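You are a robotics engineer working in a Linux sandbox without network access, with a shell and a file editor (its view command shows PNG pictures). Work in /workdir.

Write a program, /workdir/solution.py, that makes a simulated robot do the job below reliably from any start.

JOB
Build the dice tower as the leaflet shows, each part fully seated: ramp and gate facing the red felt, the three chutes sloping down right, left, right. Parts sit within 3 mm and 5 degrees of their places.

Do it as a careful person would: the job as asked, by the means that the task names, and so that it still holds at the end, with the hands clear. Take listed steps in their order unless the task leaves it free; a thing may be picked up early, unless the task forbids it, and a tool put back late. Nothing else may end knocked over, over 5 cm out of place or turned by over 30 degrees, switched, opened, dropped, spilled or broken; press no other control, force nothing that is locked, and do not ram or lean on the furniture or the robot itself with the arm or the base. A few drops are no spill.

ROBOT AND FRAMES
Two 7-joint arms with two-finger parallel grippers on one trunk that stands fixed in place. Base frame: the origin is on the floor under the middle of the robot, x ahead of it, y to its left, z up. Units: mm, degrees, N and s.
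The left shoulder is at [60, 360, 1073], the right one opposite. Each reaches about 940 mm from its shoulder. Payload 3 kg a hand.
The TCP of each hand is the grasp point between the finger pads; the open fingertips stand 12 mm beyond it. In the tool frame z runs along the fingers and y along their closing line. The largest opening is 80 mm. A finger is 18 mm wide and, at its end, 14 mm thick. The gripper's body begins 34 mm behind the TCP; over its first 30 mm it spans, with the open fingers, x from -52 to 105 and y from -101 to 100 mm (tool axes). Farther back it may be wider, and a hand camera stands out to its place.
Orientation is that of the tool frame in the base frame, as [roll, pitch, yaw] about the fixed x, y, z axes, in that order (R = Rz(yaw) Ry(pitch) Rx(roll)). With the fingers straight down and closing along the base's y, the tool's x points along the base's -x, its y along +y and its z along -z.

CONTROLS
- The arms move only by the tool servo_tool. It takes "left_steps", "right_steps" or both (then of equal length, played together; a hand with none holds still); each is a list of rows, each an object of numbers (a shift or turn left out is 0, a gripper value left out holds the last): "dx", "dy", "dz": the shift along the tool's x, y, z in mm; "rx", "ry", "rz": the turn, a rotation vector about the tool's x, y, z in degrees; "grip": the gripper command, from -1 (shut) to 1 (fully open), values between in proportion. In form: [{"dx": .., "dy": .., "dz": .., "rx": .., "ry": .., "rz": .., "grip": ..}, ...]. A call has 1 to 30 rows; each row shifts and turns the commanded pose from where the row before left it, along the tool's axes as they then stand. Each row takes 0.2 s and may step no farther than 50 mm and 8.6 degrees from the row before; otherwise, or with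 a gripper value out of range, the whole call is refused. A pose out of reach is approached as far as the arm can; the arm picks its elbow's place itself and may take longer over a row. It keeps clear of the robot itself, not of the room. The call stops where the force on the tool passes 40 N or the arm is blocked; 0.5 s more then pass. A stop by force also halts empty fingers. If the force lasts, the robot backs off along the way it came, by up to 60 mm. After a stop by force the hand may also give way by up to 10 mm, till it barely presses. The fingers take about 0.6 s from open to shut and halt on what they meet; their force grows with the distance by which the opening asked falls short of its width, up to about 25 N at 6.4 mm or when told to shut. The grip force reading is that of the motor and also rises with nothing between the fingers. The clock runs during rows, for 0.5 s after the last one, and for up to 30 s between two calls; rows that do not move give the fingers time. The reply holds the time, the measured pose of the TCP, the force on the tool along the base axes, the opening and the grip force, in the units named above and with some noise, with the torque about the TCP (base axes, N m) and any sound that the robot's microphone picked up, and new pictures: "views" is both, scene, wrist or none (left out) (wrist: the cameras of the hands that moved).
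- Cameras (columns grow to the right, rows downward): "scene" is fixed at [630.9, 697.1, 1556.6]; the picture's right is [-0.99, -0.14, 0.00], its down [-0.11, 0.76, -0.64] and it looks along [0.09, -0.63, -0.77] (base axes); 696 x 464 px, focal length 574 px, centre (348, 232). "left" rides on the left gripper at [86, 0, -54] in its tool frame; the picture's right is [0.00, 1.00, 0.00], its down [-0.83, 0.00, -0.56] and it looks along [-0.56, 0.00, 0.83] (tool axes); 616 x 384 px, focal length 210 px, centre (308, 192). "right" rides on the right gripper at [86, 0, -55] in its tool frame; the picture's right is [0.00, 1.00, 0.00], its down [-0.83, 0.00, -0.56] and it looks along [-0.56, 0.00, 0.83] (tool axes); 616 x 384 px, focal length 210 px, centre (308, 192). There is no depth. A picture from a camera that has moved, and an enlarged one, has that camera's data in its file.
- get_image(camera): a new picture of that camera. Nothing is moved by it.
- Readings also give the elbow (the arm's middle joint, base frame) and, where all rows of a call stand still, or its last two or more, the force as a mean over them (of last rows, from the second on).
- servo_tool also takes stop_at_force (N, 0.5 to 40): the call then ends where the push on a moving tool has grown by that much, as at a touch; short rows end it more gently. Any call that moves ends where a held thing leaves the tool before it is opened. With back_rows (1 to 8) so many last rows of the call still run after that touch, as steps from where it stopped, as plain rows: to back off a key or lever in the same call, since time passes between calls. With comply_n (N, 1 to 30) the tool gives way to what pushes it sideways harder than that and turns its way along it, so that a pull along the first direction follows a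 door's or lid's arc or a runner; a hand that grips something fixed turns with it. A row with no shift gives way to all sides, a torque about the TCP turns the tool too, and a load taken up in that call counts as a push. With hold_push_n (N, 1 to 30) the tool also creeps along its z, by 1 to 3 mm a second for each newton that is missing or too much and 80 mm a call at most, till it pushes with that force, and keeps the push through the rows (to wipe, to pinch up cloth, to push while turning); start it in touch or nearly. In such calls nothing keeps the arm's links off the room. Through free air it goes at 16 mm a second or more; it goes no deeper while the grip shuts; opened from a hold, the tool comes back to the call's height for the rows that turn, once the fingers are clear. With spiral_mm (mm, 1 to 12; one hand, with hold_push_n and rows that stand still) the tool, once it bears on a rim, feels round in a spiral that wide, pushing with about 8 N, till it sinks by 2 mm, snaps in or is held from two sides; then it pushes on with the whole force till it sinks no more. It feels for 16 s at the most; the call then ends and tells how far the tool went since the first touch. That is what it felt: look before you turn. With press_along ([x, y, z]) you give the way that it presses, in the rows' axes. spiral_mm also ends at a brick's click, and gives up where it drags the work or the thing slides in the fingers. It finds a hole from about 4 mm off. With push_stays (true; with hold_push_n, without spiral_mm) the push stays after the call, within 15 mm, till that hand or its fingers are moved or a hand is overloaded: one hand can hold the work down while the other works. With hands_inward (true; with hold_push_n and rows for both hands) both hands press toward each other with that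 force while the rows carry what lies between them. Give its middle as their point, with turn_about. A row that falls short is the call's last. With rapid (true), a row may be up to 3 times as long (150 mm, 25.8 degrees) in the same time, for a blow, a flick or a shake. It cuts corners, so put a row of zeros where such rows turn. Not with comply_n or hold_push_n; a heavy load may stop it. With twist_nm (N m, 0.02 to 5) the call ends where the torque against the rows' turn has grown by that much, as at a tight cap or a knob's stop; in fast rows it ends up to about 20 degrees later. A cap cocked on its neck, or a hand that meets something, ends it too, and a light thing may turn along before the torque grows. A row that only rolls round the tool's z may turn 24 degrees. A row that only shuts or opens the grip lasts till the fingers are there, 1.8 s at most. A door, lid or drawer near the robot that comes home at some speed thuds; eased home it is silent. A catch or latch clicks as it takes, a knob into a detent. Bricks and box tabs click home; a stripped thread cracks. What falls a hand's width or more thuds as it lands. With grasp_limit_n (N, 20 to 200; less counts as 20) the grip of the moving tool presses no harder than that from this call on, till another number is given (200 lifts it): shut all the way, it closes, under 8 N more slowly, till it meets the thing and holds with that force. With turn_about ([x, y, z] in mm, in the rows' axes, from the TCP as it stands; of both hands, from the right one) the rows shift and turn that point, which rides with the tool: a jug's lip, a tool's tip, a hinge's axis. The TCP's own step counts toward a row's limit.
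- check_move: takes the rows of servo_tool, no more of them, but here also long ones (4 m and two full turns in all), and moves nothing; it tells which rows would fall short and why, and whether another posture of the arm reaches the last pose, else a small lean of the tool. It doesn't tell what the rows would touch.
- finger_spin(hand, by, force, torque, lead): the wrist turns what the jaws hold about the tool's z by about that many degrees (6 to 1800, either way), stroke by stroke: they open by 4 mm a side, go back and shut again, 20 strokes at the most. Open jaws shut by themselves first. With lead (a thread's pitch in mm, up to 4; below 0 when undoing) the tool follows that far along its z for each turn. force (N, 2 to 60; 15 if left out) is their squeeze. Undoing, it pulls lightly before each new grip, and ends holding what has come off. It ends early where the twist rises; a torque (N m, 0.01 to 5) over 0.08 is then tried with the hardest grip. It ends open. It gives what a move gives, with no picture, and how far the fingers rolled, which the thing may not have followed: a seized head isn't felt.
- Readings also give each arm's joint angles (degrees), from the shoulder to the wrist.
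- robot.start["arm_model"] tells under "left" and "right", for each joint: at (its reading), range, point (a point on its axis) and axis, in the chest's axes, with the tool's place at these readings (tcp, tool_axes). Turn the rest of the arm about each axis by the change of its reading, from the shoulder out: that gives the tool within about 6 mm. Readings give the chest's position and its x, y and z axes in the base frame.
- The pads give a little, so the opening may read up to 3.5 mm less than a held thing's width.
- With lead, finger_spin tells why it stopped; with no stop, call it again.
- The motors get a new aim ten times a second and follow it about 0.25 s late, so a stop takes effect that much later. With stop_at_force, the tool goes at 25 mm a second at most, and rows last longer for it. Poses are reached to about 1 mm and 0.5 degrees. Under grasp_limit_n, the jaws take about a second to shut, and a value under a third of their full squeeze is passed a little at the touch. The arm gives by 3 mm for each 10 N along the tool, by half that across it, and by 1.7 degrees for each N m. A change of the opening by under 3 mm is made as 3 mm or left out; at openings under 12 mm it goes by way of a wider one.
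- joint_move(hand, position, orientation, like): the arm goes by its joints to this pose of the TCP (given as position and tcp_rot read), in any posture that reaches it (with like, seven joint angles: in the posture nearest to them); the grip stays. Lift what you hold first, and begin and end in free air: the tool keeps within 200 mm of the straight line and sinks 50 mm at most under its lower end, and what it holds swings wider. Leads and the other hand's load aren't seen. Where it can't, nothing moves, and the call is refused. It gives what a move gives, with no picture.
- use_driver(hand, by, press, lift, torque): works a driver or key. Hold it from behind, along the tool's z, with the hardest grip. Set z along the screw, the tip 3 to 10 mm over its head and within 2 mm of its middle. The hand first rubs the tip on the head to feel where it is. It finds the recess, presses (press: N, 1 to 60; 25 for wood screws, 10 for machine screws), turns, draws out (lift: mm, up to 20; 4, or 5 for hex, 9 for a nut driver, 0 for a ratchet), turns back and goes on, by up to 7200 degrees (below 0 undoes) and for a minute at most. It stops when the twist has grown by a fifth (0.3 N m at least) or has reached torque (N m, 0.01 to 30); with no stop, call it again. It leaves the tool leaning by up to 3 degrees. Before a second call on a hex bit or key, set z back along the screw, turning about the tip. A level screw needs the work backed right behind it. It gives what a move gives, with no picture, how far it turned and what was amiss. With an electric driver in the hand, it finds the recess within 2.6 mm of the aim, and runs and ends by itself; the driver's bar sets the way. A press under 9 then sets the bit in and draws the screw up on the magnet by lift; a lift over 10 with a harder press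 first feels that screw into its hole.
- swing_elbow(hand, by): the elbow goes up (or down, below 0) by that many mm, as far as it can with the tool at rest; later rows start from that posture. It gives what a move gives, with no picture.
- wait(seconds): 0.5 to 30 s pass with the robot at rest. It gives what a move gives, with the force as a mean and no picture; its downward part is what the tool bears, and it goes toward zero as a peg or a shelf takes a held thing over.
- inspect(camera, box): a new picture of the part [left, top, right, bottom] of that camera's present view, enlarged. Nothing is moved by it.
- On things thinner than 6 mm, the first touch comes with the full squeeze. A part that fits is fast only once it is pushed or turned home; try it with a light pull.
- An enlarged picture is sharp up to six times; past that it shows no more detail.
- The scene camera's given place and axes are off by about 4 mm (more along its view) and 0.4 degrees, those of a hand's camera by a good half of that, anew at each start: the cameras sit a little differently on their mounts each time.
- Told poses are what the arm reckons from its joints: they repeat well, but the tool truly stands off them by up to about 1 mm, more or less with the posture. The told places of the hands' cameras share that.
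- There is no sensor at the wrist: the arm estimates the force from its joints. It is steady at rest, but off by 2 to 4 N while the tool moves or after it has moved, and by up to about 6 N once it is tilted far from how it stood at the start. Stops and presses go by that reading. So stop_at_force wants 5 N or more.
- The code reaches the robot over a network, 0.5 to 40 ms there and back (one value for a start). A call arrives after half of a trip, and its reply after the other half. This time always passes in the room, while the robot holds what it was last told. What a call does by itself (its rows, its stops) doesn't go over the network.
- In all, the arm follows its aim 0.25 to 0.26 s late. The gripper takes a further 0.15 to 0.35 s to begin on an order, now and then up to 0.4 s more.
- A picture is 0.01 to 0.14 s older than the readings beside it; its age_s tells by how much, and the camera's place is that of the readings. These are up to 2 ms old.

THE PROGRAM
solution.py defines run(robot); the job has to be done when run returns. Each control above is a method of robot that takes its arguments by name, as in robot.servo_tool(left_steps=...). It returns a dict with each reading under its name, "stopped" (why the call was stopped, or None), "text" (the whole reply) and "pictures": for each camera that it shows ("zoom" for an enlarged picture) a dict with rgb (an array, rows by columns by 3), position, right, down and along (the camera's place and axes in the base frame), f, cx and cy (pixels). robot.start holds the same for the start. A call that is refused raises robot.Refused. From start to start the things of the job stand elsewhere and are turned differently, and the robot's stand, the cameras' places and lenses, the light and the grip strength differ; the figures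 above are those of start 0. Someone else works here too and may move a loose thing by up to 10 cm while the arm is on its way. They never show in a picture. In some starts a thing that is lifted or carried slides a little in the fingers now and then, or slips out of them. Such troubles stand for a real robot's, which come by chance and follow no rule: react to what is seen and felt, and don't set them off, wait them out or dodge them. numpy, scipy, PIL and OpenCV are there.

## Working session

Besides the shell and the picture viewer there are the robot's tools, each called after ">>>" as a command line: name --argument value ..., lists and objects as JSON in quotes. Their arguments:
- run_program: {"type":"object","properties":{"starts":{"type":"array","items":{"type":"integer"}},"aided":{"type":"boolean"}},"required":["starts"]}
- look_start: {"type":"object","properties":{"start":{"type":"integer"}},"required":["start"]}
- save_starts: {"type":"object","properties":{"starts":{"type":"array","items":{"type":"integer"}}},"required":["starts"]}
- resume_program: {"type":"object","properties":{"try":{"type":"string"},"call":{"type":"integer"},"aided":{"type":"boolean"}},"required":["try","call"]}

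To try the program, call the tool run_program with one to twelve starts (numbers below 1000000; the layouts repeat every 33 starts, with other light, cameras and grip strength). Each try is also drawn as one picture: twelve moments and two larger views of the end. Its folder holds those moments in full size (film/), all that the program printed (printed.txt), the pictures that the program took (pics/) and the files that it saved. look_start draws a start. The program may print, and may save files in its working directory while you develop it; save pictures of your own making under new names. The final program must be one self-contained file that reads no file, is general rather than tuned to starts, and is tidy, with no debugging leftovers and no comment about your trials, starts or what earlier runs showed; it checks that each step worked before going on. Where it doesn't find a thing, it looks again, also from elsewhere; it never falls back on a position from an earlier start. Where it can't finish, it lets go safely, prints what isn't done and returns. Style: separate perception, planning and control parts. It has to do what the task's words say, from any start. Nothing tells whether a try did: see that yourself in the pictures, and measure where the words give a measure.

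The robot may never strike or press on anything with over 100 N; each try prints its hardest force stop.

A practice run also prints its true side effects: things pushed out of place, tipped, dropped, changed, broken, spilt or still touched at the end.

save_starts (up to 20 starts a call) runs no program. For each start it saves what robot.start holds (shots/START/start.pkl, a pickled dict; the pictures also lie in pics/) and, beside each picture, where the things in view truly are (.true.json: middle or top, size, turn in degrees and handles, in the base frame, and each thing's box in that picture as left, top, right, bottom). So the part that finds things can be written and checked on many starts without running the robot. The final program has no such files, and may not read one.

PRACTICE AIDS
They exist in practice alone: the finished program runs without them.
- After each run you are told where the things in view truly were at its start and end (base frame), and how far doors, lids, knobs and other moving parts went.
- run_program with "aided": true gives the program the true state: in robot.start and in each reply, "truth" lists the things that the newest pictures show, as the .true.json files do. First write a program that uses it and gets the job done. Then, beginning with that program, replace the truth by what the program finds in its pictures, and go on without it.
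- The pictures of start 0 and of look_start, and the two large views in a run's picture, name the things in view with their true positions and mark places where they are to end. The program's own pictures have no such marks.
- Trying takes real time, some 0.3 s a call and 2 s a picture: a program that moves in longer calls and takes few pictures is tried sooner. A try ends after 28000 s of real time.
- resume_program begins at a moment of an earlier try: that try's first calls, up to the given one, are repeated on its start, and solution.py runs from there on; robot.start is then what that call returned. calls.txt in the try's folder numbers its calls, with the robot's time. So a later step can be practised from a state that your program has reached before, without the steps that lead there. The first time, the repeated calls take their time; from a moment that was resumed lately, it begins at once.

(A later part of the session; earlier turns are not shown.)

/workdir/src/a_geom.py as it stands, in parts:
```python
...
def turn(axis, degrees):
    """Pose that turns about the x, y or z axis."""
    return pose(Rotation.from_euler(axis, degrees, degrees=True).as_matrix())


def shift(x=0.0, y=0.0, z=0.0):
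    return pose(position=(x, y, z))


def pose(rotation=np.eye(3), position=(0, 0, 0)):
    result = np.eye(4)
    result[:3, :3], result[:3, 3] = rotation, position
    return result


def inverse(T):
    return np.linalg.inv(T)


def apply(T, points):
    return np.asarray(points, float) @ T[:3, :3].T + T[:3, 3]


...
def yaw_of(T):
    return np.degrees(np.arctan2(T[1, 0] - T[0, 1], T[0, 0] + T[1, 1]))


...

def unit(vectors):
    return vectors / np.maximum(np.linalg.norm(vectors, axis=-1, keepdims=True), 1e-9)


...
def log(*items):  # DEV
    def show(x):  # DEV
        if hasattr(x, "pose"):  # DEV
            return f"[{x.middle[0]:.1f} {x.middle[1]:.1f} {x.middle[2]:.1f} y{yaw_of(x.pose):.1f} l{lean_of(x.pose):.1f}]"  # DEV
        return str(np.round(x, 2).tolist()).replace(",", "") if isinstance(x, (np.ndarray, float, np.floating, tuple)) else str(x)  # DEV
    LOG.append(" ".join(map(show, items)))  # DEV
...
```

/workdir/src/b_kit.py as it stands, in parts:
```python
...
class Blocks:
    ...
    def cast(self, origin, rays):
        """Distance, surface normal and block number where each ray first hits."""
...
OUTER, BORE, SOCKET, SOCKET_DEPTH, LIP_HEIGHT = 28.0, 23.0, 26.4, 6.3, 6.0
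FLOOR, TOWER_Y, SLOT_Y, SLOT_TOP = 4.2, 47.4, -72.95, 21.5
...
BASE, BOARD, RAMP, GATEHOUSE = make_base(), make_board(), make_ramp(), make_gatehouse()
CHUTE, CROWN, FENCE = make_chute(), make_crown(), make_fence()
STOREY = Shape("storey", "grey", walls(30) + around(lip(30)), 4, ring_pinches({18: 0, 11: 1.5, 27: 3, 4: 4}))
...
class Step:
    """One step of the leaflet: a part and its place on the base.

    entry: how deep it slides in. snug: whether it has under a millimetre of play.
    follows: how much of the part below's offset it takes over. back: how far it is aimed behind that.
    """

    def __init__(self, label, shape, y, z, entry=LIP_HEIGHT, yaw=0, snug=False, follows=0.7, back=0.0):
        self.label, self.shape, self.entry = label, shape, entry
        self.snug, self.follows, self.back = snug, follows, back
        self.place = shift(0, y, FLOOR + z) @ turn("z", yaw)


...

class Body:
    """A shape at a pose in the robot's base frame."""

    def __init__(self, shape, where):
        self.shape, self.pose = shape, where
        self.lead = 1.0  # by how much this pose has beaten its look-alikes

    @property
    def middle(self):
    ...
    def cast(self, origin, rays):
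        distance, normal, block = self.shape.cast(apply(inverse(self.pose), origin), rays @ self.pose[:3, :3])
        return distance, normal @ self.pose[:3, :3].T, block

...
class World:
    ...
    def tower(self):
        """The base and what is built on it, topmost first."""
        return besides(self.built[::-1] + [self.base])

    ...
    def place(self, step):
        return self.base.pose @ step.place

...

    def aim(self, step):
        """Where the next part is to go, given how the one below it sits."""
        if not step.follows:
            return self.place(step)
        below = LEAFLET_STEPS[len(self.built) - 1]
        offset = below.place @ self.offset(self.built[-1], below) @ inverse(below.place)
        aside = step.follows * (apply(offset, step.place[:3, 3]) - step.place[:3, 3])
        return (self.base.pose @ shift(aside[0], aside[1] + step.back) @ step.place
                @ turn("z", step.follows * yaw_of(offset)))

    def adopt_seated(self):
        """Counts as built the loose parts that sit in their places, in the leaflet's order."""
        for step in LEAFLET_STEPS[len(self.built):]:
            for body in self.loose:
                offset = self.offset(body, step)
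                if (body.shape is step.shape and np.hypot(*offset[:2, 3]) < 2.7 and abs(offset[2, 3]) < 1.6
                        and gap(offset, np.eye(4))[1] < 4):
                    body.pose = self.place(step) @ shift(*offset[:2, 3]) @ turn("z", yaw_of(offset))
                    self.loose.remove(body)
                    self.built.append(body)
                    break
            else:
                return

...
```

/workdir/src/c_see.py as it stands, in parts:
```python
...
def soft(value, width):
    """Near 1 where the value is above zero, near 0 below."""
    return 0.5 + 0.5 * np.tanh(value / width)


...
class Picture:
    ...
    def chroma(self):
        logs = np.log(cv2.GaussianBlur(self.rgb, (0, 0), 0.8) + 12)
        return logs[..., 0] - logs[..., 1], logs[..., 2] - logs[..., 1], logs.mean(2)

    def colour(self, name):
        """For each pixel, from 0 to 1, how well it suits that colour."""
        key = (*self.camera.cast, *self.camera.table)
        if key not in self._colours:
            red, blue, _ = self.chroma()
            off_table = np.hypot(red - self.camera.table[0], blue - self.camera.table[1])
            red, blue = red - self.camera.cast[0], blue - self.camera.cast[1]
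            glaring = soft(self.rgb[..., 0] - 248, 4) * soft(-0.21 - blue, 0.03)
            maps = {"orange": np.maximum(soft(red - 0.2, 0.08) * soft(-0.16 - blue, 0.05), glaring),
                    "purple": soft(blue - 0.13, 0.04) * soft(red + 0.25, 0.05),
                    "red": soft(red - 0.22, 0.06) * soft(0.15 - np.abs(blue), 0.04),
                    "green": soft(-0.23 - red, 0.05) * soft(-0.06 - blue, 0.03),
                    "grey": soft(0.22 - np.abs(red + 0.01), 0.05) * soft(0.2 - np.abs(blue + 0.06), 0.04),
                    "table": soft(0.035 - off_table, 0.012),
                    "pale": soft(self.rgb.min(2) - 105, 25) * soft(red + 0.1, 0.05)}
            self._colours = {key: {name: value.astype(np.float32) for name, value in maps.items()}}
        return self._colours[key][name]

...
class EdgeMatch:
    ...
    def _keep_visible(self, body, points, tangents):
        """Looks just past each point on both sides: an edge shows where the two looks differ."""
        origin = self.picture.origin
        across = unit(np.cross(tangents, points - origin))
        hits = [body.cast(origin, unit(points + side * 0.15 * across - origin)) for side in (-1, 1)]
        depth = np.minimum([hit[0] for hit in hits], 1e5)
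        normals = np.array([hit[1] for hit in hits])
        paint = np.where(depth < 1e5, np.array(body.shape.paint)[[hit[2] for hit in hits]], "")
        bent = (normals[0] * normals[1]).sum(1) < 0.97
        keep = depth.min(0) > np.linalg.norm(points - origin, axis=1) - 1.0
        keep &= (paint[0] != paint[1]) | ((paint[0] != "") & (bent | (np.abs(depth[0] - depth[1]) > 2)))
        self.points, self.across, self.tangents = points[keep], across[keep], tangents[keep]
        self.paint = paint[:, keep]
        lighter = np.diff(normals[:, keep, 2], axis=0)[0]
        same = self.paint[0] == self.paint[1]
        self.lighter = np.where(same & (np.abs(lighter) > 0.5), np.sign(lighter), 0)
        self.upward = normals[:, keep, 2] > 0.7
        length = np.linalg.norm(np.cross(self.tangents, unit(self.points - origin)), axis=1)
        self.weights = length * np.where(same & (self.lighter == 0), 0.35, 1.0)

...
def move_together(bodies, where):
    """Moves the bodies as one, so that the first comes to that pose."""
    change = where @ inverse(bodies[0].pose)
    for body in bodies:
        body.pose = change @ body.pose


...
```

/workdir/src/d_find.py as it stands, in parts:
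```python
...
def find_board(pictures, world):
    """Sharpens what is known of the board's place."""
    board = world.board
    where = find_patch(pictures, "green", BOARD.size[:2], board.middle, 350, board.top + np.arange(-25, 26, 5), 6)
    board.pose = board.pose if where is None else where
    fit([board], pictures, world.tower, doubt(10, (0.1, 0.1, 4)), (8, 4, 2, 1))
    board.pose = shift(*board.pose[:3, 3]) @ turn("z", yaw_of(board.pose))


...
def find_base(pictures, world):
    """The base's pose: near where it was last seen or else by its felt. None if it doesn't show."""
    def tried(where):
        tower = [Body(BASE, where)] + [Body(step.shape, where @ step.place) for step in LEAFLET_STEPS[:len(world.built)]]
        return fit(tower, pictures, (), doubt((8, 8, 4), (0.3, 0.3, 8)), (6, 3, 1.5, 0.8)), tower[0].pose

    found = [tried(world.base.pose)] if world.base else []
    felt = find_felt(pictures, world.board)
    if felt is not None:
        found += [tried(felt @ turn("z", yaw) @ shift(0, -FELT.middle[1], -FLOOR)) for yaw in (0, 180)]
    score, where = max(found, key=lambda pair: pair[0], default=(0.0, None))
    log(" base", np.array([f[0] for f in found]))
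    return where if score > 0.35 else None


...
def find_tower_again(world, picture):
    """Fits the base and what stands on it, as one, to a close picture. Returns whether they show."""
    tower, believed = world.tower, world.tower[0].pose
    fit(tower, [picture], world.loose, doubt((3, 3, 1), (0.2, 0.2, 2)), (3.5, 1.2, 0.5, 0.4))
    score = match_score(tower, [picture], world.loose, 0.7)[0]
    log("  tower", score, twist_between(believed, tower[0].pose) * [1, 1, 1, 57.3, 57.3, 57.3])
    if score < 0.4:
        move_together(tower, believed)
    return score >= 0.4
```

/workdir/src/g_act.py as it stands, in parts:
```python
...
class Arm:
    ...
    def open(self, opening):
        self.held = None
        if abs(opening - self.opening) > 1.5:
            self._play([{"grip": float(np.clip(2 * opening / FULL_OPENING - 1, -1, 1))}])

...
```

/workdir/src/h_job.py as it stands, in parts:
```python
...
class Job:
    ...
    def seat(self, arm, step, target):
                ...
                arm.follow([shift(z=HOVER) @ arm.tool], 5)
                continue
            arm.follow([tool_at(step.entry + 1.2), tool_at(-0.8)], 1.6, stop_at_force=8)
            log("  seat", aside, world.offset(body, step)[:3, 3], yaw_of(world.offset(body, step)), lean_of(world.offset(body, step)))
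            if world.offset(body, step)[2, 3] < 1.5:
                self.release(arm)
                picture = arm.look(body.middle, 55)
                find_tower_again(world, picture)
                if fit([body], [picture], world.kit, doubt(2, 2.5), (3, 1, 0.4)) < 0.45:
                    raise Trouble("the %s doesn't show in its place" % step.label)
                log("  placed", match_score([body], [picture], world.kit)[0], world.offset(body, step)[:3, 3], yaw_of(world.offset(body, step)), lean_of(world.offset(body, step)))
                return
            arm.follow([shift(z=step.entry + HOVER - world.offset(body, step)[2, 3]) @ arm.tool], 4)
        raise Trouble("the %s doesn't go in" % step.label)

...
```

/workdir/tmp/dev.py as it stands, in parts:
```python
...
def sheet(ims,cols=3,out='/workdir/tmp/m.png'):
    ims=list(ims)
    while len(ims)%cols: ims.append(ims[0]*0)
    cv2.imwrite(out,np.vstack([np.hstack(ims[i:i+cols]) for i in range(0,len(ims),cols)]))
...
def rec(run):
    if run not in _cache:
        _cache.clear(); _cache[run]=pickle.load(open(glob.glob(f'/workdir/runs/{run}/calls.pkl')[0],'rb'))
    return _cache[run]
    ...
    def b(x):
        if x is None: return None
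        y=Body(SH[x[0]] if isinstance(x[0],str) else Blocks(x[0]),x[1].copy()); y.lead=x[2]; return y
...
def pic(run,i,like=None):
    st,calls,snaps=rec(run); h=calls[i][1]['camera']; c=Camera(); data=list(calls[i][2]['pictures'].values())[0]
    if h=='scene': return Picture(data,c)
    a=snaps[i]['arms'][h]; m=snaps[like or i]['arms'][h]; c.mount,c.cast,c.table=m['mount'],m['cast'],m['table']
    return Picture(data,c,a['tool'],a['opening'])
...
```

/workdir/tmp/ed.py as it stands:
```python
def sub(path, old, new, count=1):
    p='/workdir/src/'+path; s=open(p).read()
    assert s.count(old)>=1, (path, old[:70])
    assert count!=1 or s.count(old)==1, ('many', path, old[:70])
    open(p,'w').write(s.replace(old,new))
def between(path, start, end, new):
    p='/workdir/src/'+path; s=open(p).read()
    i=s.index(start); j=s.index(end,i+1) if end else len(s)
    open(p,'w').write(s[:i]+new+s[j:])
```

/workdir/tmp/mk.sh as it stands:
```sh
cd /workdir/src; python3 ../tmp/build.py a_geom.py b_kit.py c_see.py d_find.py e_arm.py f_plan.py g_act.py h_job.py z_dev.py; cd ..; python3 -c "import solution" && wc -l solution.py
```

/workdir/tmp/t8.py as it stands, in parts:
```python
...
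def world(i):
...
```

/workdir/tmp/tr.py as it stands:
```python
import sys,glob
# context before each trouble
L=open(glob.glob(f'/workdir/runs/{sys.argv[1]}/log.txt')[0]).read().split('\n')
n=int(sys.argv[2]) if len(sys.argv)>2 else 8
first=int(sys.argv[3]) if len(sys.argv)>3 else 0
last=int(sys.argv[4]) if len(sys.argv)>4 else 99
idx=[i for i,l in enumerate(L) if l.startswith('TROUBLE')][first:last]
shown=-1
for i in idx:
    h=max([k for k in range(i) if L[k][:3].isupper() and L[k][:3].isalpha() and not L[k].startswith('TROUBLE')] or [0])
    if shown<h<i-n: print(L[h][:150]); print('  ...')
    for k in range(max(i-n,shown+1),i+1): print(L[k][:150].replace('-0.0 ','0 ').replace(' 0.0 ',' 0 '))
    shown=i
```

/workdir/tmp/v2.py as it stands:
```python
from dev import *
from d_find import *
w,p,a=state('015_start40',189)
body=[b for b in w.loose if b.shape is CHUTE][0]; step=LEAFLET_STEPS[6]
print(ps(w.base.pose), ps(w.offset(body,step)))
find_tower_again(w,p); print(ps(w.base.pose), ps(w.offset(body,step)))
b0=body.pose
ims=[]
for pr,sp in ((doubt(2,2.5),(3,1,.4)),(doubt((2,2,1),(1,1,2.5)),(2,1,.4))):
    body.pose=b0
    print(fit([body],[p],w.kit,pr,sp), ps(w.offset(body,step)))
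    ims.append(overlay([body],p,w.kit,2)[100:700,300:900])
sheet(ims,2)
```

View /workdir/tmp/m.png

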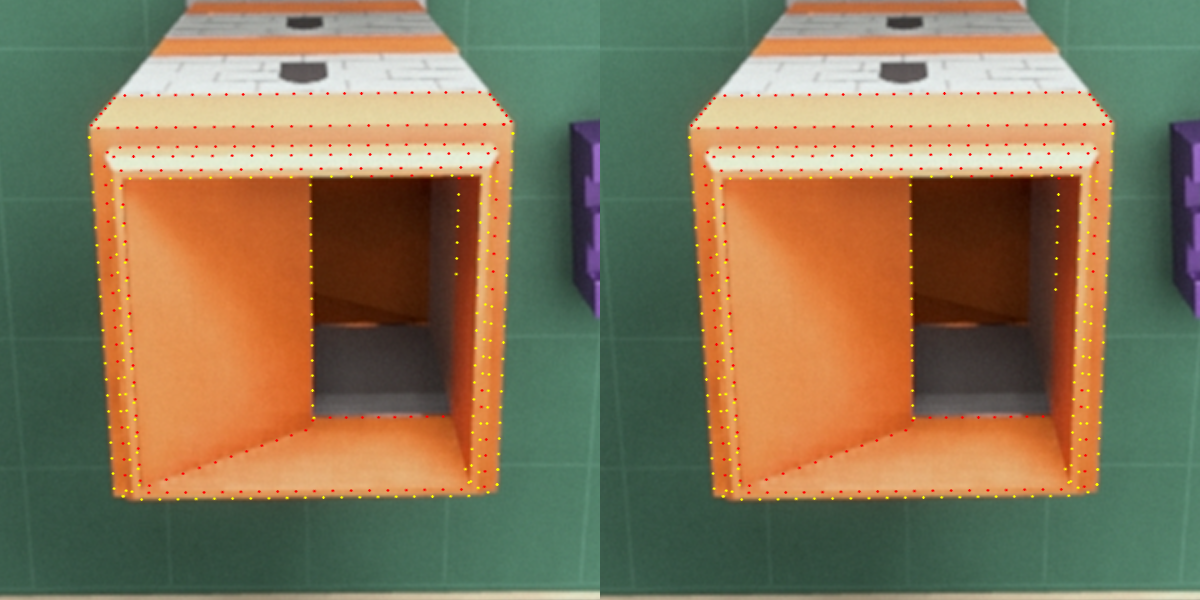

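```bash
cd /workdir/tmp; cat > e2.py <<'EOF'
from ed import *
sub('c_see.py', '''            glaring = soft(self.rgb[..., 0] - 248, 4) * soft(-0.21 - blue, 0.03)
''', '''            glaring = np.maximum(soft(self.rgb[..., 0] - 248, 4) * soft(-0.21 - blue, 0.03),
                                 soft(self.rgb[..., 0] - 190, 12) * soft(-0.29 - blue, 0.03))
''')
sub('c_see.py', 'normals[:, keep, 2] > 0.7', 'normals[:, keep, 2] > 0.5')
between('b_kit.py', '    entry: how deep it slides in.', 'class Body:', '''    entry: how deep it slides in. back: how far it is aimed behind its place.
    play: by how many mm and degrees it may be aimed off the part below; None if it goes on the base alone.
    """

    def __init__(self, label, shape, y, z, entry=LIP_HEIGHT, yaw=0, play=0.6, back=0.0):
        self.label, self.shape, self.entry, self.play, self.back = label, shape, entry, play, back
        self.place = shift(0, y, FLOOR + z) @ turn("z", yaw)


LEAFLET_STEPS = [
    Step("ramp", RAMP, TOWER_Y, 0, play=None),
    Step("gatehouse", GATEHOUSE, TOWER_Y, 0, entry=32 - SOCKET_DEPTH, play=0, back=0.5),
    Step("first chute", CHUTE, TOWER_Y, 51),
    Step("first storey", STOREY, TOWER_Y, 69),
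    Step("second chute", CHUTE, TOWER_Y, 99, yaw=180),
    Step("second storey", STOREY, TOWER_Y, 117),
    Step("third chute", CHUTE, TOWER_Y, 147),
    Step("crown", CROWN, TOWER_Y, 165),
    Step("fence", FENCE, SLOT_Y, 0, entry=SLOT_TOP - FLOOR, play=None),
]


''')
between('b_kit.py', '    def aim(self, step):', '    def adopt_seated', '''    def aim(self, step):
        """Where the next part is to go: as near to its place as the part below allows."""
        if step.play is None:
            return self.place(step)
        below = LEAFLET_STEPS[len(self.built) - 1]
        offset = below.place @ self.offset(self.built[-1], below) @ inverse(below.place)
        astray = np.r_[(apply(offset, step.place[:3, 3]) - step.place[:3, 3])[:2], yaw_of(offset)]
        x, y, yaw = astray - astray.clip(-step.play, step.play)
        return self.base.pose @ shift(x, y + step.back) @ step.place @ turn("z", yaw)

''')
sub('a_geom.py', 'def unit(vectors):', '''def levelled(T):
    return shift(*T[:3, 3]) @ turn("z", yaw_of(T))


def unit(vectors):''')
sub('d_find.py', '''    board.pose = shift(*board.pose[:3, 3]) @ turn("z", yaw_of(board.pose))
''', '''    board.pose = levelled(board.pose)
''')
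sub('d_find.py', 'found = [tried(world.base.pose)] if world.base else []', 'found = [tried(levelled(world.base.pose))] if world.base else []')
sub('d_find.py', '''    tower, believed = world.tower, world.tower[0].pose
''', '''    tower, believed = world.tower, levelled(world.tower[0].pose)
    move_together(tower, believed)
''')
sub('h_job.py', '(3, 1, 0.4)) < 0.45:', '(3, 1, 0.4)) < 0.4:')
EOF
python3 e2.py && bash mk.sh; python3 v2.py; cat > v3.py <<'EOF'
from dev import *
from d_find import *
ims=[]
for run,i in (('015_start40',189),('015_start40',241),('015_start42',None),('015_start35',None),('015_start37',None),('015_start43',None)):
    st,calls,snaps=rec(run)
    if i is None: i=sorted(snaps)[9]; p=pic(run,i,sorted(snaps)[-1])
    else: p=pic(run,i)
    im=p.rgb[...,::-1].copy(); o=p.colour('orange')[...,None]
    ims.append(cv2.resize((im*(1-o*.7)+o*.7*np.array([255,0,255])).astype(np.uint8),(462,288)))
sheet(ims,3)
EOF
python3 v3.py
```

```text
1953 solution.py
[714.45 60.81 748.46] yaw -85.69 lean 0.13 [-0.42 -1.30 -0.75] yaw 0.50 lean 0.19
[714.06 60.84 748.48] yaw -85.64 lean 0.02 [-0.16 -0.68 -0.84] yaw 0.46 lean 0.09
0.4800601691192504 [-0.23 -0.87 0.19] yaw 0.68 lean 2.06
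0.4714755832025552 [-0.23 -0.91 -0.04] yaw 0.63 lean 0.18
```

View /workdir/tmp/m.png

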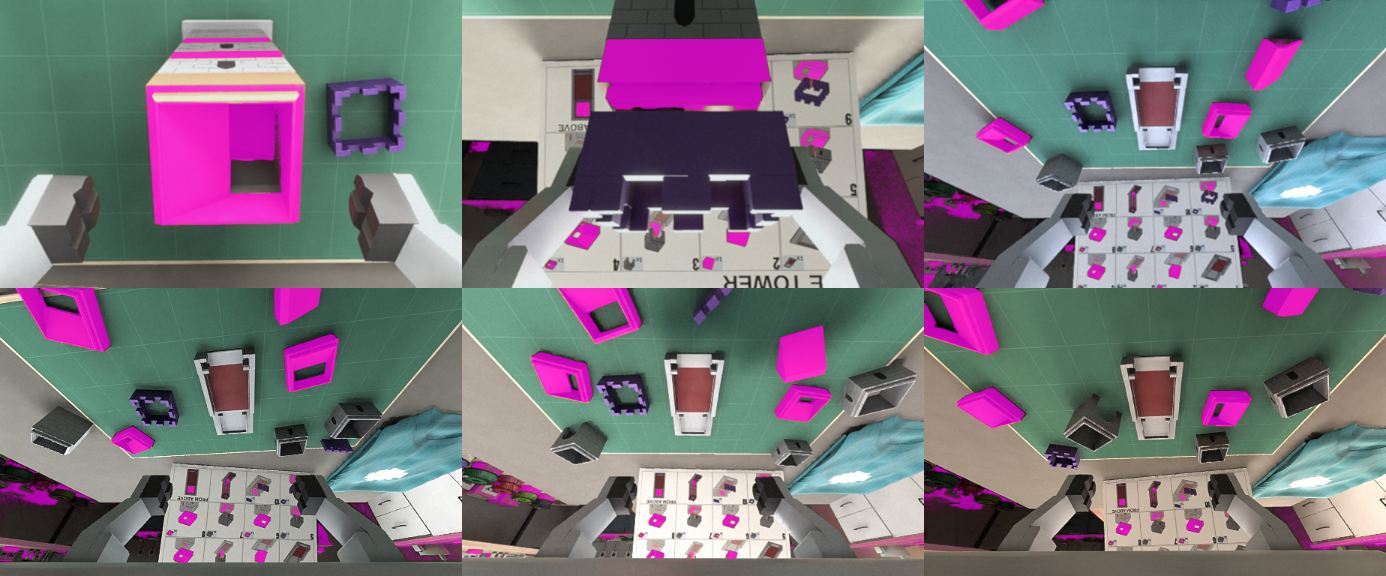

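```bash
cd /workdir/tmp; python3 - <<'EOF'
from dev import *
p=pic('015_start40',189); r,b,_=p.chroma()
for uv in ((300,105),(250,106),(300,118),(300,129),(300,346),(100,351),(500,342)):
    print(uv,p.rgb[uv[1],uv[0]],(r[uv[1],uv[0]]-p.camera.cast[0]).round(2),(b[uv[1],uv[0]]-p.camera.cast[1]).round(2),p.colour('orange')[uv[1],uv[0]].round(2))
EOF
```

```text
(300, 105) [228. 211. 162.] 0.07 -0.24 0.03
(250, 106) [227. 209. 159.] 0.07 -0.24 0.05
(300, 118) [232. 170. 122.] 0.29 -0.3 0.89
(300, 129) [229. 237. 212.] -0.03 -0.1 0.0
(300, 346) [ 95. 104.  84.] -0.08 -0.17 0.0
(100, 351) [170. 159. 138.] 0.06 -0.12 0.0
(500, 342) [69. 69. 67.] -0.01 -0.01 0.0
```

```bash
cd /workdir/tmp; cat > e3.py <<'EOF'
from ed import *
sub('c_see.py', '''            glaring = np.maximum(soft(self.rgb[..., 0] - 248, 4) * soft(-0.21 - blue, 0.03),
                                 soft(self.rgb[..., 0] - 190, 12) * soft(-0.29 - blue, 0.03))
''', '''            glaring = soft(self.rgb[..., 0] - 205, 10) * soft(-0.205 - blue, 0.025)
''')
EOF
python3 e3.py && bash mk.sh; python3 v2.py; python3 v3.py
cat > ok.py <<'EOF'
import sys,re,numpy as np
# paste-free check is not possible: truth is only in the tool reply; this summarises the logs
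for r in sys.argv[1:]:
    L=open(f'/workdir/runs/{r}/log.txt').read().split('\n')
    seats=[np.array(re.search(r'\] \[(.*?)\]',l).group(1).split(),float) for l in L if l.startswith('  seat')]
    placed=[np.array(re.search(r'\[(.*?)\]',l).group(1).split(),float) for l in L if l.startswith('  placed')]
    ps=[float(l.split()[1]) for l in L if l.startswith('  placed')]
    hand=[float(l.split()[2]) for l in L if l.startswith('  in hand')]
    tw=[float(l.split()[1]) for l in L if l.startswith('  tower')]
    part=[float(l.split()[1]) for l in L if l.startswith('  part')]
    print(r,'retries',sum(s[2]>1.5 for s in seats),'maxoff %.1f'%max([np.hypot(*p[:2]) for p in placed]+[0]),'min placed %.2f hand %.2f tower %.2f part %.2f'%(min(ps+[1]),min(hand+[1]),min(tw+[1]),min(part+[1])),'chk',sum('check_move' in l for l in L),'ref',sum('REFUSED' in l for l in L),'aside',sum(' aside ' in l for l in L),L[-2])
EOF
python3 ok.py $(ls ../runs | grep ^015)
```

```text
1952 solution.py
[714.45 60.81 748.46] yaw -85.69 lean 0.13 [-0.42 -1.30 -0.75] yaw 0.50 lean 0.19
[714.06 60.84 748.48] yaw -85.64 lean 0.02 [-0.16 -0.68 -0.84] yaw 0.46 lean 0.09
0.5715221437013968 [-0.22 -0.86 0.05] yaw 0.66 lean 0.22
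0.5719707666206931 [-0.24 -0.89 -0.01] yaw 0.65 lean 0.18
015_start35 retries 1 maxoff 1.3 min placed 0.68 hand 0.67 tower 0.62 part 0.67 chk 0 ref 0 aside 1 cpu 52
015_start37 retries 0 maxoff 0.8 min placed 0.54 hand 0.61 tower 0.51 part 0.63 chk 0 ref 0 aside 0 cpu 43
015_start38 retries 0 maxoff 0.9 min placed 0.53 hand 0.64 tower 0.55 part 0.61 chk 0 ref 0 aside 0 cpu 37
015_start39 retries 0 maxoff 1.4 min placed 0.65 hand 0.60 tower 0.48 part 0.72 chk 0 ref 0 aside 0 cpu 40
015_start40 retries 1 maxoff 1.0 min placed 0.69 hand 0.51 tower 0.46 part 0.76 chk 0 ref 0 aside 0 cpu 46
015_start41 retries 0 maxoff 0.9 min placed 0.52 hand 0.59 tower 0.55 part 0.72 chk 0 ref 0 aside 0 cpu 38
015_start42 retries 0 maxoff 0.7 min placed 0.62 hand 0.61 tower 0.54 part 0.62 chk 0 ref 0 aside 1 cpu 42
015_start43 retries 0 maxoff 0.8 min placed 0.64 hand 0.61 tower 0.64 part 0.70 chk 0 ref 0 aside 0 cpu 69
```

>>> run_program --starts '[45,46,47,48,49,50,51,52,53,54]'

```text
start 45: the program ran to its end; ended at 465 s after 299 calls; force stops 0; side effects: none; picture: runs/016_start45/film.png
truly, at the start (base frame, mm): dice tower base middle [719.0, 66.0, 760.0], turned -86.0 degrees; dice ramp middle [584.0, 200.0, 765.0], turned 169.0 degrees; gatehouse middle [879.0, -122.0, 777.0], turned 93.0 degrees; dice chute middle [696.0, 154.0, 761.0], turned 3.0 degrees; tower storey middle [732.0, 289.0, 767.0], turned 103.0 degrees; dice chute middle [748.0, -161.0, 761.0], turned -48.0 degrees; tower storey middle [829.0, 303.0, 767.0], turned 26.0 degrees; dice chute middle [648.0, -125.0, 761.0], turned -14.0 degrees; tower crown middle [729.0, -48.0, 762.0], turned -81.0 degrees; dice fence middle [575.0, 323.0, 763.0], turned -73.0 degrees;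 dice tower work board middle [722.0, 67.0, 744.0], turned -86.0 degrees
truly, at the end (base frame, mm): dice tower base middle [719.0, 66.0, 760.0], turned -87.0 degrees; dice ramp middle [767.0, 69.0, 770.0], turned -86.0 degrees; gatehouse middle [766.0, 69.0, 782.0], turned -87.0 degrees; dice chute middle [766.0, 69.0, 817.0], turned -87.0 degrees; tower storey middle [766.0, 69.0, 889.0], turned 4.0 degrees; dice chute middle [765.0, 69.0, 913.0], turned -86.0 degrees; tower storey middle [766.0, 69.0, 841.0], turned 4.0 degrees; dice chute middle [766.0, 69.0, 865.0], turned 94.0 degrees; tower crown middle [765.0, 69.0, 932.0], turned -86.0 degrees; dice fence middle [647.0, 62.0, 768.0], turned -87.0 degrees

start 46: the program ran to its end; ended at 414 s after 270 calls; force stops 0; side effects: none; picture: runs/016_start46/film.png
truly, at the start (base frame, mm): dice tower base middle [702.0, 66.0, 760.0], turned -92.0 degrees; dice ramp middle [570.0, 185.0, 765.0], turned -101.0 degrees; gatehouse middle [765.0, -169.0, 777.0], turned 19.0 degrees; dice chute middle [690.0, 161.0, 761.0], turned -94.0 degrees; tower storey middle [806.0, 173.0, 767.0], turned -85.0 degrees; dice chute middle [667.0, -179.0, 761.0], turned 144.0 degrees; tower storey middle [825.0, 275.0, 767.0], turned -10.0 degrees; dice chute middle [604.0, -46.0, 761.0], turned 4.0 degrees; tower crown middle [698.0, -22.0, 762.0], turned 6.0 degrees; dice fence middle [701.0, 313.0, 763.0], turned -61.0 degrees; dice tower work board middle [705.0, 66.0, 744.0], turned -92.0 degrees
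truly, at the end (base frame, mm): dice tower base middle [703.0, 66.0, 760.0], turned -92.0 degrees; dice ramp middle [750.0, 64.0, 770.0], turned -92.0 degrees; gatehouse middle [750.0, 64.0, 782.0], turned -92.0 degrees; dice chute middle [750.0, 64.0, 865.0], turned 88.0 degrees; tower storey middle [750.0, 64.0, 841.0], turned -2.0 degrees; dice chute middle [750.0, 65.0, 913.0], turned -92.0 degrees; tower storey middle [750.0, 64.0, 889.0], turned -2.0 degrees; dice chute middle [750.0, 64.0, 817.0], turned -92.0 degrees; tower crown middle [749.0, 64.0, 932.0], turned -92.0 degrees; dice fence middle [630.0, 68.0, 768.0], turned -92.0 degrees

start 47: the program ran to its end; ended at 456 s after 299 calls; force stops 0; side effects: none; picture: runs/016_start47/film.png
truly, at the start (base frame, mm): dice tower base middle [712.0, 80.0, 760.0], turned -90.0 degrees; dice ramp middle [569.0, 137.0, 765.0], turned -20.0 degrees; gatehouse middle [812.0, -148.0, 777.0], turned -141.0 degrees; dice chute middle [715.0, 190.0, 761.0], turned -95.0 degrees; tower storey middle [813.0, 190.0, 767.0], turned -83.0 degrees; dice chute middle [684.0, -196.0, 761.0], turned -67.0 degrees; tower storey middle [799.0, 333.0, 767.0], turned -73.0 degrees; dice chute middle [562.0, -34.0, 761.0], turned 165.0 degrees; tower crown middle [732.0, -14.0, 762.0], turned 83.0 degrees; dice fence middle [693.0, 286.0, 763.0], turned -54.0 degrees; dice tower work board middle [715.0, 80.0, 744.0], turned -90.0 degrees
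truly, at the end (base frame, mm): dice tower base middle [713.0, 80.0, 760.0], turned -90.0 degrees; dice ramp middle [760.0, 80.0, 770.0], turned -90.0 degrees; gatehouse middle [760.0, 80.0, 782.0], turned -90.0 degrees; dice chute middle [760.0, 80.0, 865.0], turned 90.0 degrees; tower storey middle [759.0, 80.0, 889.0], turned -90.0 degrees; dice chute middle [759.0, 80.0, 913.0], turned -90.0 degrees; tower storey middle [760.0, 80.0, 841.0], turned 90.0 degrees; dice chute middle [760.0, 80.0, 817.0], turned -90.0 degrees; tower crown middle [759.0, 80.0, 932.0], turned 0.0 degrees; dice fence middle [640.0, 80.0, 768.0], turned -90.0 degrees
Looking again: the chute has been moved

start 48: the program ran to its end; ended at 501 s after 310 calls; force stops 0; side effects: none; picture: runs/016_start48/film.png
truly, at the start (base frame, mm): dice tower base middle [715.0, 56.0, 760.0], turned -85.0 degrees; dice ramp middle [629.0, 169.0, 765.0], turned 43.0 degrees; gatehouse middle [681.0, -178.0, 777.0], turned 67.0 degrees; dice chute middle [708.0, 143.0, 761.0], turned -92.0 degrees; tower storey middle [561.0, 53.0, 767.0], turned 144.0 degrees; dice chute middle [799.0, -147.0, 761.0], turned -173.0 degrees; tower storey middle [555.0, 284.0, 767.0], turned 54.0 degrees; dice chute middle [559.0, -68.0, 760.0], turned 142.0 degrees; tower crown middle [712.0, -78.0, 762.0], turned 148.0 degrees; dice fence middle [839.0, 287.0, 763.0], turned 147.0 degrees; dice tower work board middle [718.0, 56.0, 744.0], turned -85.0 degrees
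truly, at the end (base frame, mm): dice tower base middle [715.0, 56.0, 760.0], turned -85.0 degrees; dice ramp middle [763.0, 60.0, 770.0], turned -85.0 degrees; gatehouse middle [763.0, 60.0, 782.0], turned -85.0 degrees; dice chute middle [762.0, 59.0, 913.0], turned -86.0 degrees; tower storey middle [762.0, 59.0, 841.0], turned 5.0 degrees; dice chute middle [762.0, 59.0, 865.0], turned 94.0 degrees; tower storey middle [762.0, 59.0, 889.0], turned -86.0 degrees; dice chute middle [763.0, 60.0, 817.0], turned -85.0 degrees; tower crown middle [761.0, 59.0, 932.0], turned 4.0 degrees; dice fence middle [643.0, 50.0, 768.0], turned -85.0 degrees
Looking again: the ramp has been moved

start 49: the program ran to its end; ended at 586 s after 356 calls; force stops 0; side effects: none; picture: runs/016_start49/film.png
truly, at the start (base frame, mm): dice tower base middle [723.0, 85.0, 760.0], turned -92.0 degrees; dice ramp middle [616.0, 262.0, 765.0], turned 152.0 degrees; gatehouse middle [823.0, -158.0, 777.0], turned -174.0 degrees; dice chute middle [737.0, 215.0, 761.0], turned 173.0 degrees; tower storey middle [609.0, 352.0, 767.0], turned -151.0 degrees; dice chute middle [718.0, -125.0, 761.0], turned -88.0 degrees; tower storey middle [577.0, 99.0, 767.0], turned 53.0 degrees; dice chute middle [581.0, -83.0, 761.0], turned -126.0 degrees; tower crown middle [730.0, -215.0, 759.0], turned 131.0 degrees; dice fence middle [809.0, 343.0, 763.0], turned 52.0 degrees; dice tower work board middle [725.0, 85.0, 744.0], turned -92.0 degrees
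truly, at the end (base frame, mm): dice tower base middle [724.0, 86.0, 760.0], turned -92.0 degrees; dice ramp middle [771.0, 84.0, 770.0], turned -92.0 degrees; gatehouse middle [771.0, 84.0, 782.0], turned -92.0 degrees; dice chute middle [771.0, 84.0, 817.0], turned -92.0 degrees; tower storey middle [771.0, 84.0, 889.0], turned -3.0 degrees; dice chute middle [771.0, 84.0, 913.0], turned -92.0 degrees; tower storey middle [771.0, 84.0, 841.0], turned -92.0 degrees; dice chute middle [771.0, 84.0, 865.0], turned 87.0 degrees; tower crown middle [771.0, 84.0, 932.0], turned -92.0 degrees; dice fence middle [651.0, 89.0, 768.0], turned 88.0 degrees
Looking again: the gatehouse has been moved
Looking again: no second storey in sight and in reach

start 50: the program ran to its end; ended at 402 s after 267 calls; force stops 0; side effects: none; picture: runs/016_start50/film.png
truly, at the start (base frame, mm): dice tower base middle [718.0, 62.0, 760.0], turned -91.0 degrees; dice ramp middle [577.0, 269.0, 765.0], turned -85.0 degrees; gatehouse middle [669.0, -50.0, 777.0], turned 70.0 degrees; dice chute middle [727.0, 223.0, 761.0], turned -108.0 degrees; tower storey middle [820.0, 170.0, 767.0], turned -84.0 degrees; dice chute middle [733.0, -150.0, 761.0], turned -8.0 degrees; tower storey middle [728.0, 311.0, 767.0], turned -6.0 degrees; dice chute middle [571.0, -13.0, 761.0], turned 25.0 degrees; tower crown middle [848.0, -150.0, 762.0], turned -8.0 degrees; dice fence middle [584.0, 58.0, 763.0], turned -29.0 degrees; dice tower work board middle [721.0, 62.0, 744.0], turned -91.0 degrees
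truly, at the end (base frame, mm): dice tower base middle [717.0, 62.0, 760.0], turned -91.0 degrees; dice ramp middle [765.0, 61.0, 770.0], turned -91.0 degrees; gatehouse middle [765.0, 61.0, 782.0], turned -91.0 degrees; dice chute middle [765.0, 61.0, 865.0], turned 89.0 degrees; tower storey middle [765.0, 61.0, 841.0], turned -1.0 degrees; dice chute middle [765.0, 61.0, 913.0], turned -91.0 degrees; tower storey middle [765.0, 61.0, 889.0], turned -91.0 degrees; dice chute middle [765.0, 61.0, 817.0], turned -91.0 degrees; tower crown middle [765.0, 61.0, 932.0], turned -1.0 degrees; dice fence middle [645.0, 64.0, 768.0], turned -91.0 degrees

start 51: the program ran to its end; ended at 394 s after 261 calls; force stops 0; side effects: none; picture: runs/016_start51/film.png
truly, at the start (base frame, mm): dice tower base middle [712.0, 80.0, 760.0], turned -90.0 degrees; dice ramp middle [546.0, 182.0, 763.0], turned 55.0 degrees; gatehouse middle [813.0, -35.0, 777.0], turned -96.0 degrees; dice chute middle [715.0, 190.0, 761.0], turned -95.0 degrees; tower storey middle [813.0, 190.0, 767.0], turned -83.0 degrees; dice chute middle [721.0, -212.0, 758.0], turned -179.0 degrees; tower storey middle [589.0, 316.0, 767.0], turned -100.0 degrees; dice chute middle [584.0, -85.0, 761.0], turned 163.0 degrees; tower crown middle [699.0, -129.0, 762.0], turned -84.0 degrees; dice fence middle [757.0, 313.0, 763.0], turned -20.0 degrees; dice tower work board middle [715.0, 80.0, 744.0], turned -90.0 degrees
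truly, at the end (base frame, mm): dice tower base middle [712.0, 80.0, 760.0], turned -90.0 degrees; dice ramp middle [760.0, 81.0, 770.0], turned -90.0 degrees; gatehouse middle [760.0, 80.0, 782.0], turned -90.0 degrees; dice chute middle [760.0, 80.0, 817.0], turned -90.0 degrees; tower storey middle [760.0, 80.0, 841.0], turned -90.0 degrees; dice chute middle [760.0, 80.0, 913.0], turned -90.0 degrees; tower storey middle [760.0, 80.0, 889.0], turned 90.0 degrees; dice chute middle [760.0, 80.0, 865.0], turned 90.0 degrees; tower crown middle [760.0, 80.0, 932.0], turned 180.0 degrees; dice fence middle [639.0, 81.0, 768.0], turned -90.0 degrees

start 52: the program ran to its end; ended at 583 s after 367 calls; force stops 0; side effects: none; picture: runs/016_start52/film.png
truly, at the start (base frame, mm): dice tower base middle [732.0, 71.0, 760.0], turned -89.0 degrees; dice ramp middle [572.0, 174.0, 765.0], turned -96.0 degrees; gatehouse middle [835.0, -42.0, 777.0], turned -95.0 degrees; dice chute middle [737.0, 226.0, 761.0], turned -26.0 degrees; tower storey middle [597.0, 318.0, 767.0], turned 97.0 degrees; dice chute middle [744.0, -76.0, 761.0], turned 174.0 degrees; tower storey middle [577.0, 51.0, 767.0], turned 116.0 degrees; dice chute middle [601.0, -40.0, 761.0], turned -76.0 degrees; tower crown middle [828.0, -183.0, 762.0], turned -3.0 degrees; dice fence middle [809.0, 301.0, 763.0], turned -20.0 degrees
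truly, at the end (base frame, mm): dice tower base middle [731.0, 71.0, 760.0], turned -89.0 degrees; dice ramp middle [779.0, 72.0, 770.0], turned -88.0 degrees; gatehouse middle [779.0, 72.0, 782.0], turned -89.0 degrees; dice chute middle [778.0, 72.0, 817.0], turned -89.0 degrees; tower storey middle [778.0, 72.0, 841.0], turned -179.0 degrees; dice chute middle [778.0, 72.0, 913.0], turned -89.0 degrees; tower storey middle [778.0, 72.0, 889.0], turned -89.0 degrees; dice chute middle [778.0, 72.0, 865.0], turned 91.0 degrees; tower crown middle [778.0, 72.0, 932.0], turned -89.0 degrees; dice fence middle [659.0, 69.0, 768.0], turned 91.0 degrees
Looking again: a part slipped out of the fingers
Looking again: the fingers didn't get hold of the crown

start 53: the program ran to its end; ended at 639 s after 399 calls; force stops 0; side effects: none; picture: runs/016_start53/film.png
truly, at the start (base frame, mm): dice tower base middle [723.0, 71.0, 760.0], turned -90.0 degrees; dice ramp middle [594.0, 119.0, 765.0], turned -152.0 degrees; gatehouse middle [813.0, -140.0, 777.0], turned 108.0 degrees; dice chute middle [718.0, 192.0, 761.0], turned -52.0 degrees; tower storey middle [841.0, 278.0, 767.0], turned -115.0 degrees; dice chute middle [671.0, -181.0, 761.0], turned 113.0 degrees; tower storey middle [570.0, 274.0, 767.0], turned -124.0 degrees; dice chute middle [564.0, -120.0, 761.0], turned 37.0 degrees; tower crown middle [731.0, -34.0, 762.0], turned 18.0 degrees; dice fence middle [832.0, 340.0, 763.0], turned 173.0 degrees; dice tower work board middle [725.0, 71.0, 744.0], turned -90.0 degrees
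truly, at the end (base frame, mm): dice tower base middle [723.0, 71.0, 760.0], turned -90.0 degrees; dice ramp middle [770.0, 72.0, 770.0], turned -90.0 degrees; gatehouse middle [770.0, 71.0, 782.0], turned -90.0 degrees; dice chute middle [769.0, 71.0, 913.0], turned -90.0 degrees; tower storey middle [770.0, 72.0, 889.0], turned -90.0 degrees; dice chute middle [770.0, 72.0, 865.0], turned 90.0 degrees; tower storey middle [770.0, 72.0, 841.0], turned 0.0 degrees; dice chute middle [770.0, 71.0, 817.0], turned -90.0 degrees; tower crown middle [769.0, 71.0, 932.0], turned -90.0 degrees; dice fence middle [650.0, 71.0, 768.0], turned 90.0 degrees
Looking again: a part slipped out of the fingers
Looking again: a part slipped out of the fingers

start 54: the program ran to its end; ended at 493 s after 298 calls; force stops 0; side effects: none; picture: runs/016_start54/film.png
truly, at the start (base frame, mm): dice tower base middle [721.0, 79.0, 760.0], turned -85.0 degrees; dice ramp middle [542.0, 208.0, 763.0], turned -16.0 degrees; gatehouse middle [700.0, -137.0, 777.0], turned -43.0 degrees; dice chute middle [714.0, 189.0, 761.0], turned -90.0 degrees; tower storey middle [588.0, 20.0, 767.0], turned -168.0 degrees; dice chute middle [799.0, -137.0, 761.0], turned 146.0 degrees; tower storey middle [871.0, 299.0, 766.0], turned 73.0 degrees; dice chute middle [605.0, -120.0, 761.0], turned -175.0 degrees; tower crown middle [734.0, -35.0, 762.0], turned -80.0 degrees; dice fence middle [691.0, 278.0, 763.0], turned -123.0 degrees; dice tower work board middle [724.0, 79.0, 744.0], turned -85.0 degrees
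truly, at the end (base frame, mm): dice tower base middle [722.0, 80.0, 760.0], turned -85.0 degrees; dice ramp middle [769.0, 85.0, 770.0], turned -85.0 degrees; gatehouse middle [769.0, 84.0, 782.0], turned -85.0 degrees; dice chute middle [714.0, 189.0, 761.0], turned -90.0 degrees; tower storey middle [769.0, 84.0, 841.0], turned 5.0 degrees; dice chute middle [769.0, 84.0, 865.0], turned 95.0 degrees; tower storey middle [927.0, 241.0, 758.0], turned 45.0 degrees; dice chute middle [769.0, 84.0, 817.0], turned -85.0 degrees; tower crown middle [734.0, -35.0, 762.0], turned -80.0 degrees; dice fence middle [691.0, 278.0, 763.0], turned -123.0 degrees
Looking again: the storey is not where it was
Looking again: no second storey in sight and in reach
Looking again: no second storey in sight and in reach
Looking again: no second storey in sight and in reach
Looking again: no second storey in sight and in reach
Looking again: no second storey in sight and in reach
Not done: second storey, third chute, crown, fence
```

```bash
cd /workdir/tmp; python3 ok.py $(ls ../runs | grep ^016); python3 tr.py 016_start54 8 0 2; grep -n "found storey" ../runs/016_start54/log.txt | cut -c1-100; python3 tr.py 016_start49 8 1 2;  grep -n "found storey" ../runs/016_start49/log.txt | cut -c1-100; python3 tr.py 016_start52 9 1 2
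```

```text
016_start45 retries 2 maxoff 0.6 min placed 0.66 hand 0.62 tower 0.54 part 0.72 chk 0 ref 0 aside 1 cpu 45
016_start46 retries 0 maxoff 0.6 min placed 0.63 hand 0.63 tower 0.56 part 0.65 chk 0 ref 0 aside 0 cpu 42
016_start47 retries 0 maxoff 0.7 min placed 0.74 hand 0.63 tower 0.47 part 0.74 chk 0 ref 0 aside 0 cpu 55
016_start48 retries 0 maxoff 0.6 min placed 0.63 hand 0.58 tower 0.44 part 0.61 chk 0 ref 0 aside 0 cpu 68
016_start49 retries 0 maxoff 0.7 min placed 0.62 hand 0.52 tower 0.59 part 0.61 chk 0 ref 0 aside 1 cpu 93
016_start50 retries 1 maxoff 0.7 min placed 0.67 hand 0.59 tower 0.45 part 0.71 chk 0 ref 0 aside 0 cpu 48
016_start51 retries 0 maxoff 0.6 min placed 0.63 hand 0.63 tower 0.58 part 0.68 chk 0 ref 0 aside 0 cpu 46
016_start52 retries 1 maxoff 0.5 min placed 0.69 hand 0.62 tower 0.57 part 0.69 chk 0 ref 0 aside 0 cpu 66
016_start53 retries 1 maxoff 1.2 min placed 0.69 hand 0.57 tower 0.53 part 0.66 chk 0 ref 0 aside 2 cpu 80
016_start54 retries 0 maxoff 0.6 min placed 0.59 hand 0.60 tower 0.44 part 0.09 chk 0 ref 0 aside 0 cpu 118
  tower 0.59 [0.05 -0.34 -0.14 0 0 -0.18]
  placed 0.7 [0.21 -0.4 0.06] 0.14 0.47
   move r 21 [1.5 -1.6 -2.5 0.1 0.1 0.3]  [0.2 -1.8 0.4] 75.4 [7 -32 -18 147 -10 64 -4]
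SECOND STOREY storey [870.5 299.2 765.8 y71.5 l14.9] left final [-1.75 0 21.03] lean 18 30 yaw -17 -85
   move l 18 [0.83 0.36 0.41 -0.16 -0.2 -0.09]  [2.5 -0.6 1.6] 75.6 [-5 61 12 64 1 41 -19]
    #150 get_image
    #151 inspect
  part 0.09 [-0.37 -0.44 0.12 0.22 -0.47 0.29]
TROUBLE the storey is not where it was
    #179 get_image
   move r 14 [-0.57 -0.01 -0.12 0 0 -0.1]  [-0.4 0.5 0.4] 79.6 [11 32 16 99 -38 33 -123]
    #182 get_image
 base [0.6 0.21 0.6]
 found fence [691.0 278.9 763.9 y56.9 l0.3] [0.76 0.65]
 found crown [733.5 -34.4 762.1 y100.1 l0.6] [0.72]
 found chute [713.7 189.2 761.9 y-89.8 l0.4] [0.69 0.62 0.57 0.61]
stock 5 3 [721.8 80.4 760.7 y-84.9 l0.3]
TROUBLE no second storey in sight and in reach
38: found storey [870.5 299.2 765.8 y71.5 l14.9] [0.61]
39: found storey [587.9 20.7 766.6 y-168.2 l0.6] [0.59]
SECOND CHUTE chute [580.5 -82.3 761.6 y-126.5 l0.5] left final [0.0 0.0 16.5] lean 0 0 yaw -36 178
  ...
  in hand 0.69 1.0 1 [-0.15 -0.2 0.12 0.05 0.01 0.01]
  tower 0.62 [0.3 0.16 -0.01 -0.03 -0.09 0.0]
   move l 10 [0.53 -0.2 0.76 -0.13 0.1 -0.49]  [0.8 0.3 1.9] 55.4 [12 54 14 67 -13 60 -156]
  seat [0 0] [-0.21 -0.52 -0.04] -0.49 0.16
   move l 9 [0.19 0.19 0.31 0 0.0 0.0]  [0.3 0.8 0.7] 76.2 [11 51 15 67 -13 64 -156]
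    #201 inspect
  tower 0.83 [0.29 0.03 -0.13 0.01 -0.04 -0.38]
  placed 0.69 [-0.19 -0.11 0.2] -0.2 0.12
TROUBLE no second storey in sight and in reach
38: found storey [576.4 99.9 767.9 y-36.6 l0.4] [0.58]
116: found storey [576.5 99.8 767.7 y-36.8 l0.5] [0.56]
243: found storey [608.7 353.0 767.8 y118.9 l0.4] [0.55]
   elbow [17.0 58.0 29.0 55.0 -41.0 58.0 -133.0] [20.0 57.0 23.0 56.0 -35.0 56.0 -135.0] 
CROWN crown [825.8 -182.5 762.2 y-3.9 l0.8] right final [0.0 -1.75 16.03] lean 30 30 yaw -94 -179
   move r 42 [1.58 0.52 -0.38 -0.36 0.08 0.21]  [3.8 -2.0 2.1] 75.6 [8 63 -1 61 37 56 81]
    #253 get_image
    #254 inspect
  part 0.87 [3.36 0.91 -4.08 0.11 -0.48 0.41]
  ways [0.93] 0.69
   move r 14 [1.07 0.1 4.67 0.36 -0.45 -0.14]  [3.4 -3.8 9.1] 75.6 [8 69 0 57 37 54 79]
   move r 10 [-0.83 0 -5.27 -0.09 0.18 0.0]  [3.2 -2.2 2.5] 75.6 [8 64 0 61 37 55 80]
TROUBLE the fingers didn't get hold of the crown
```

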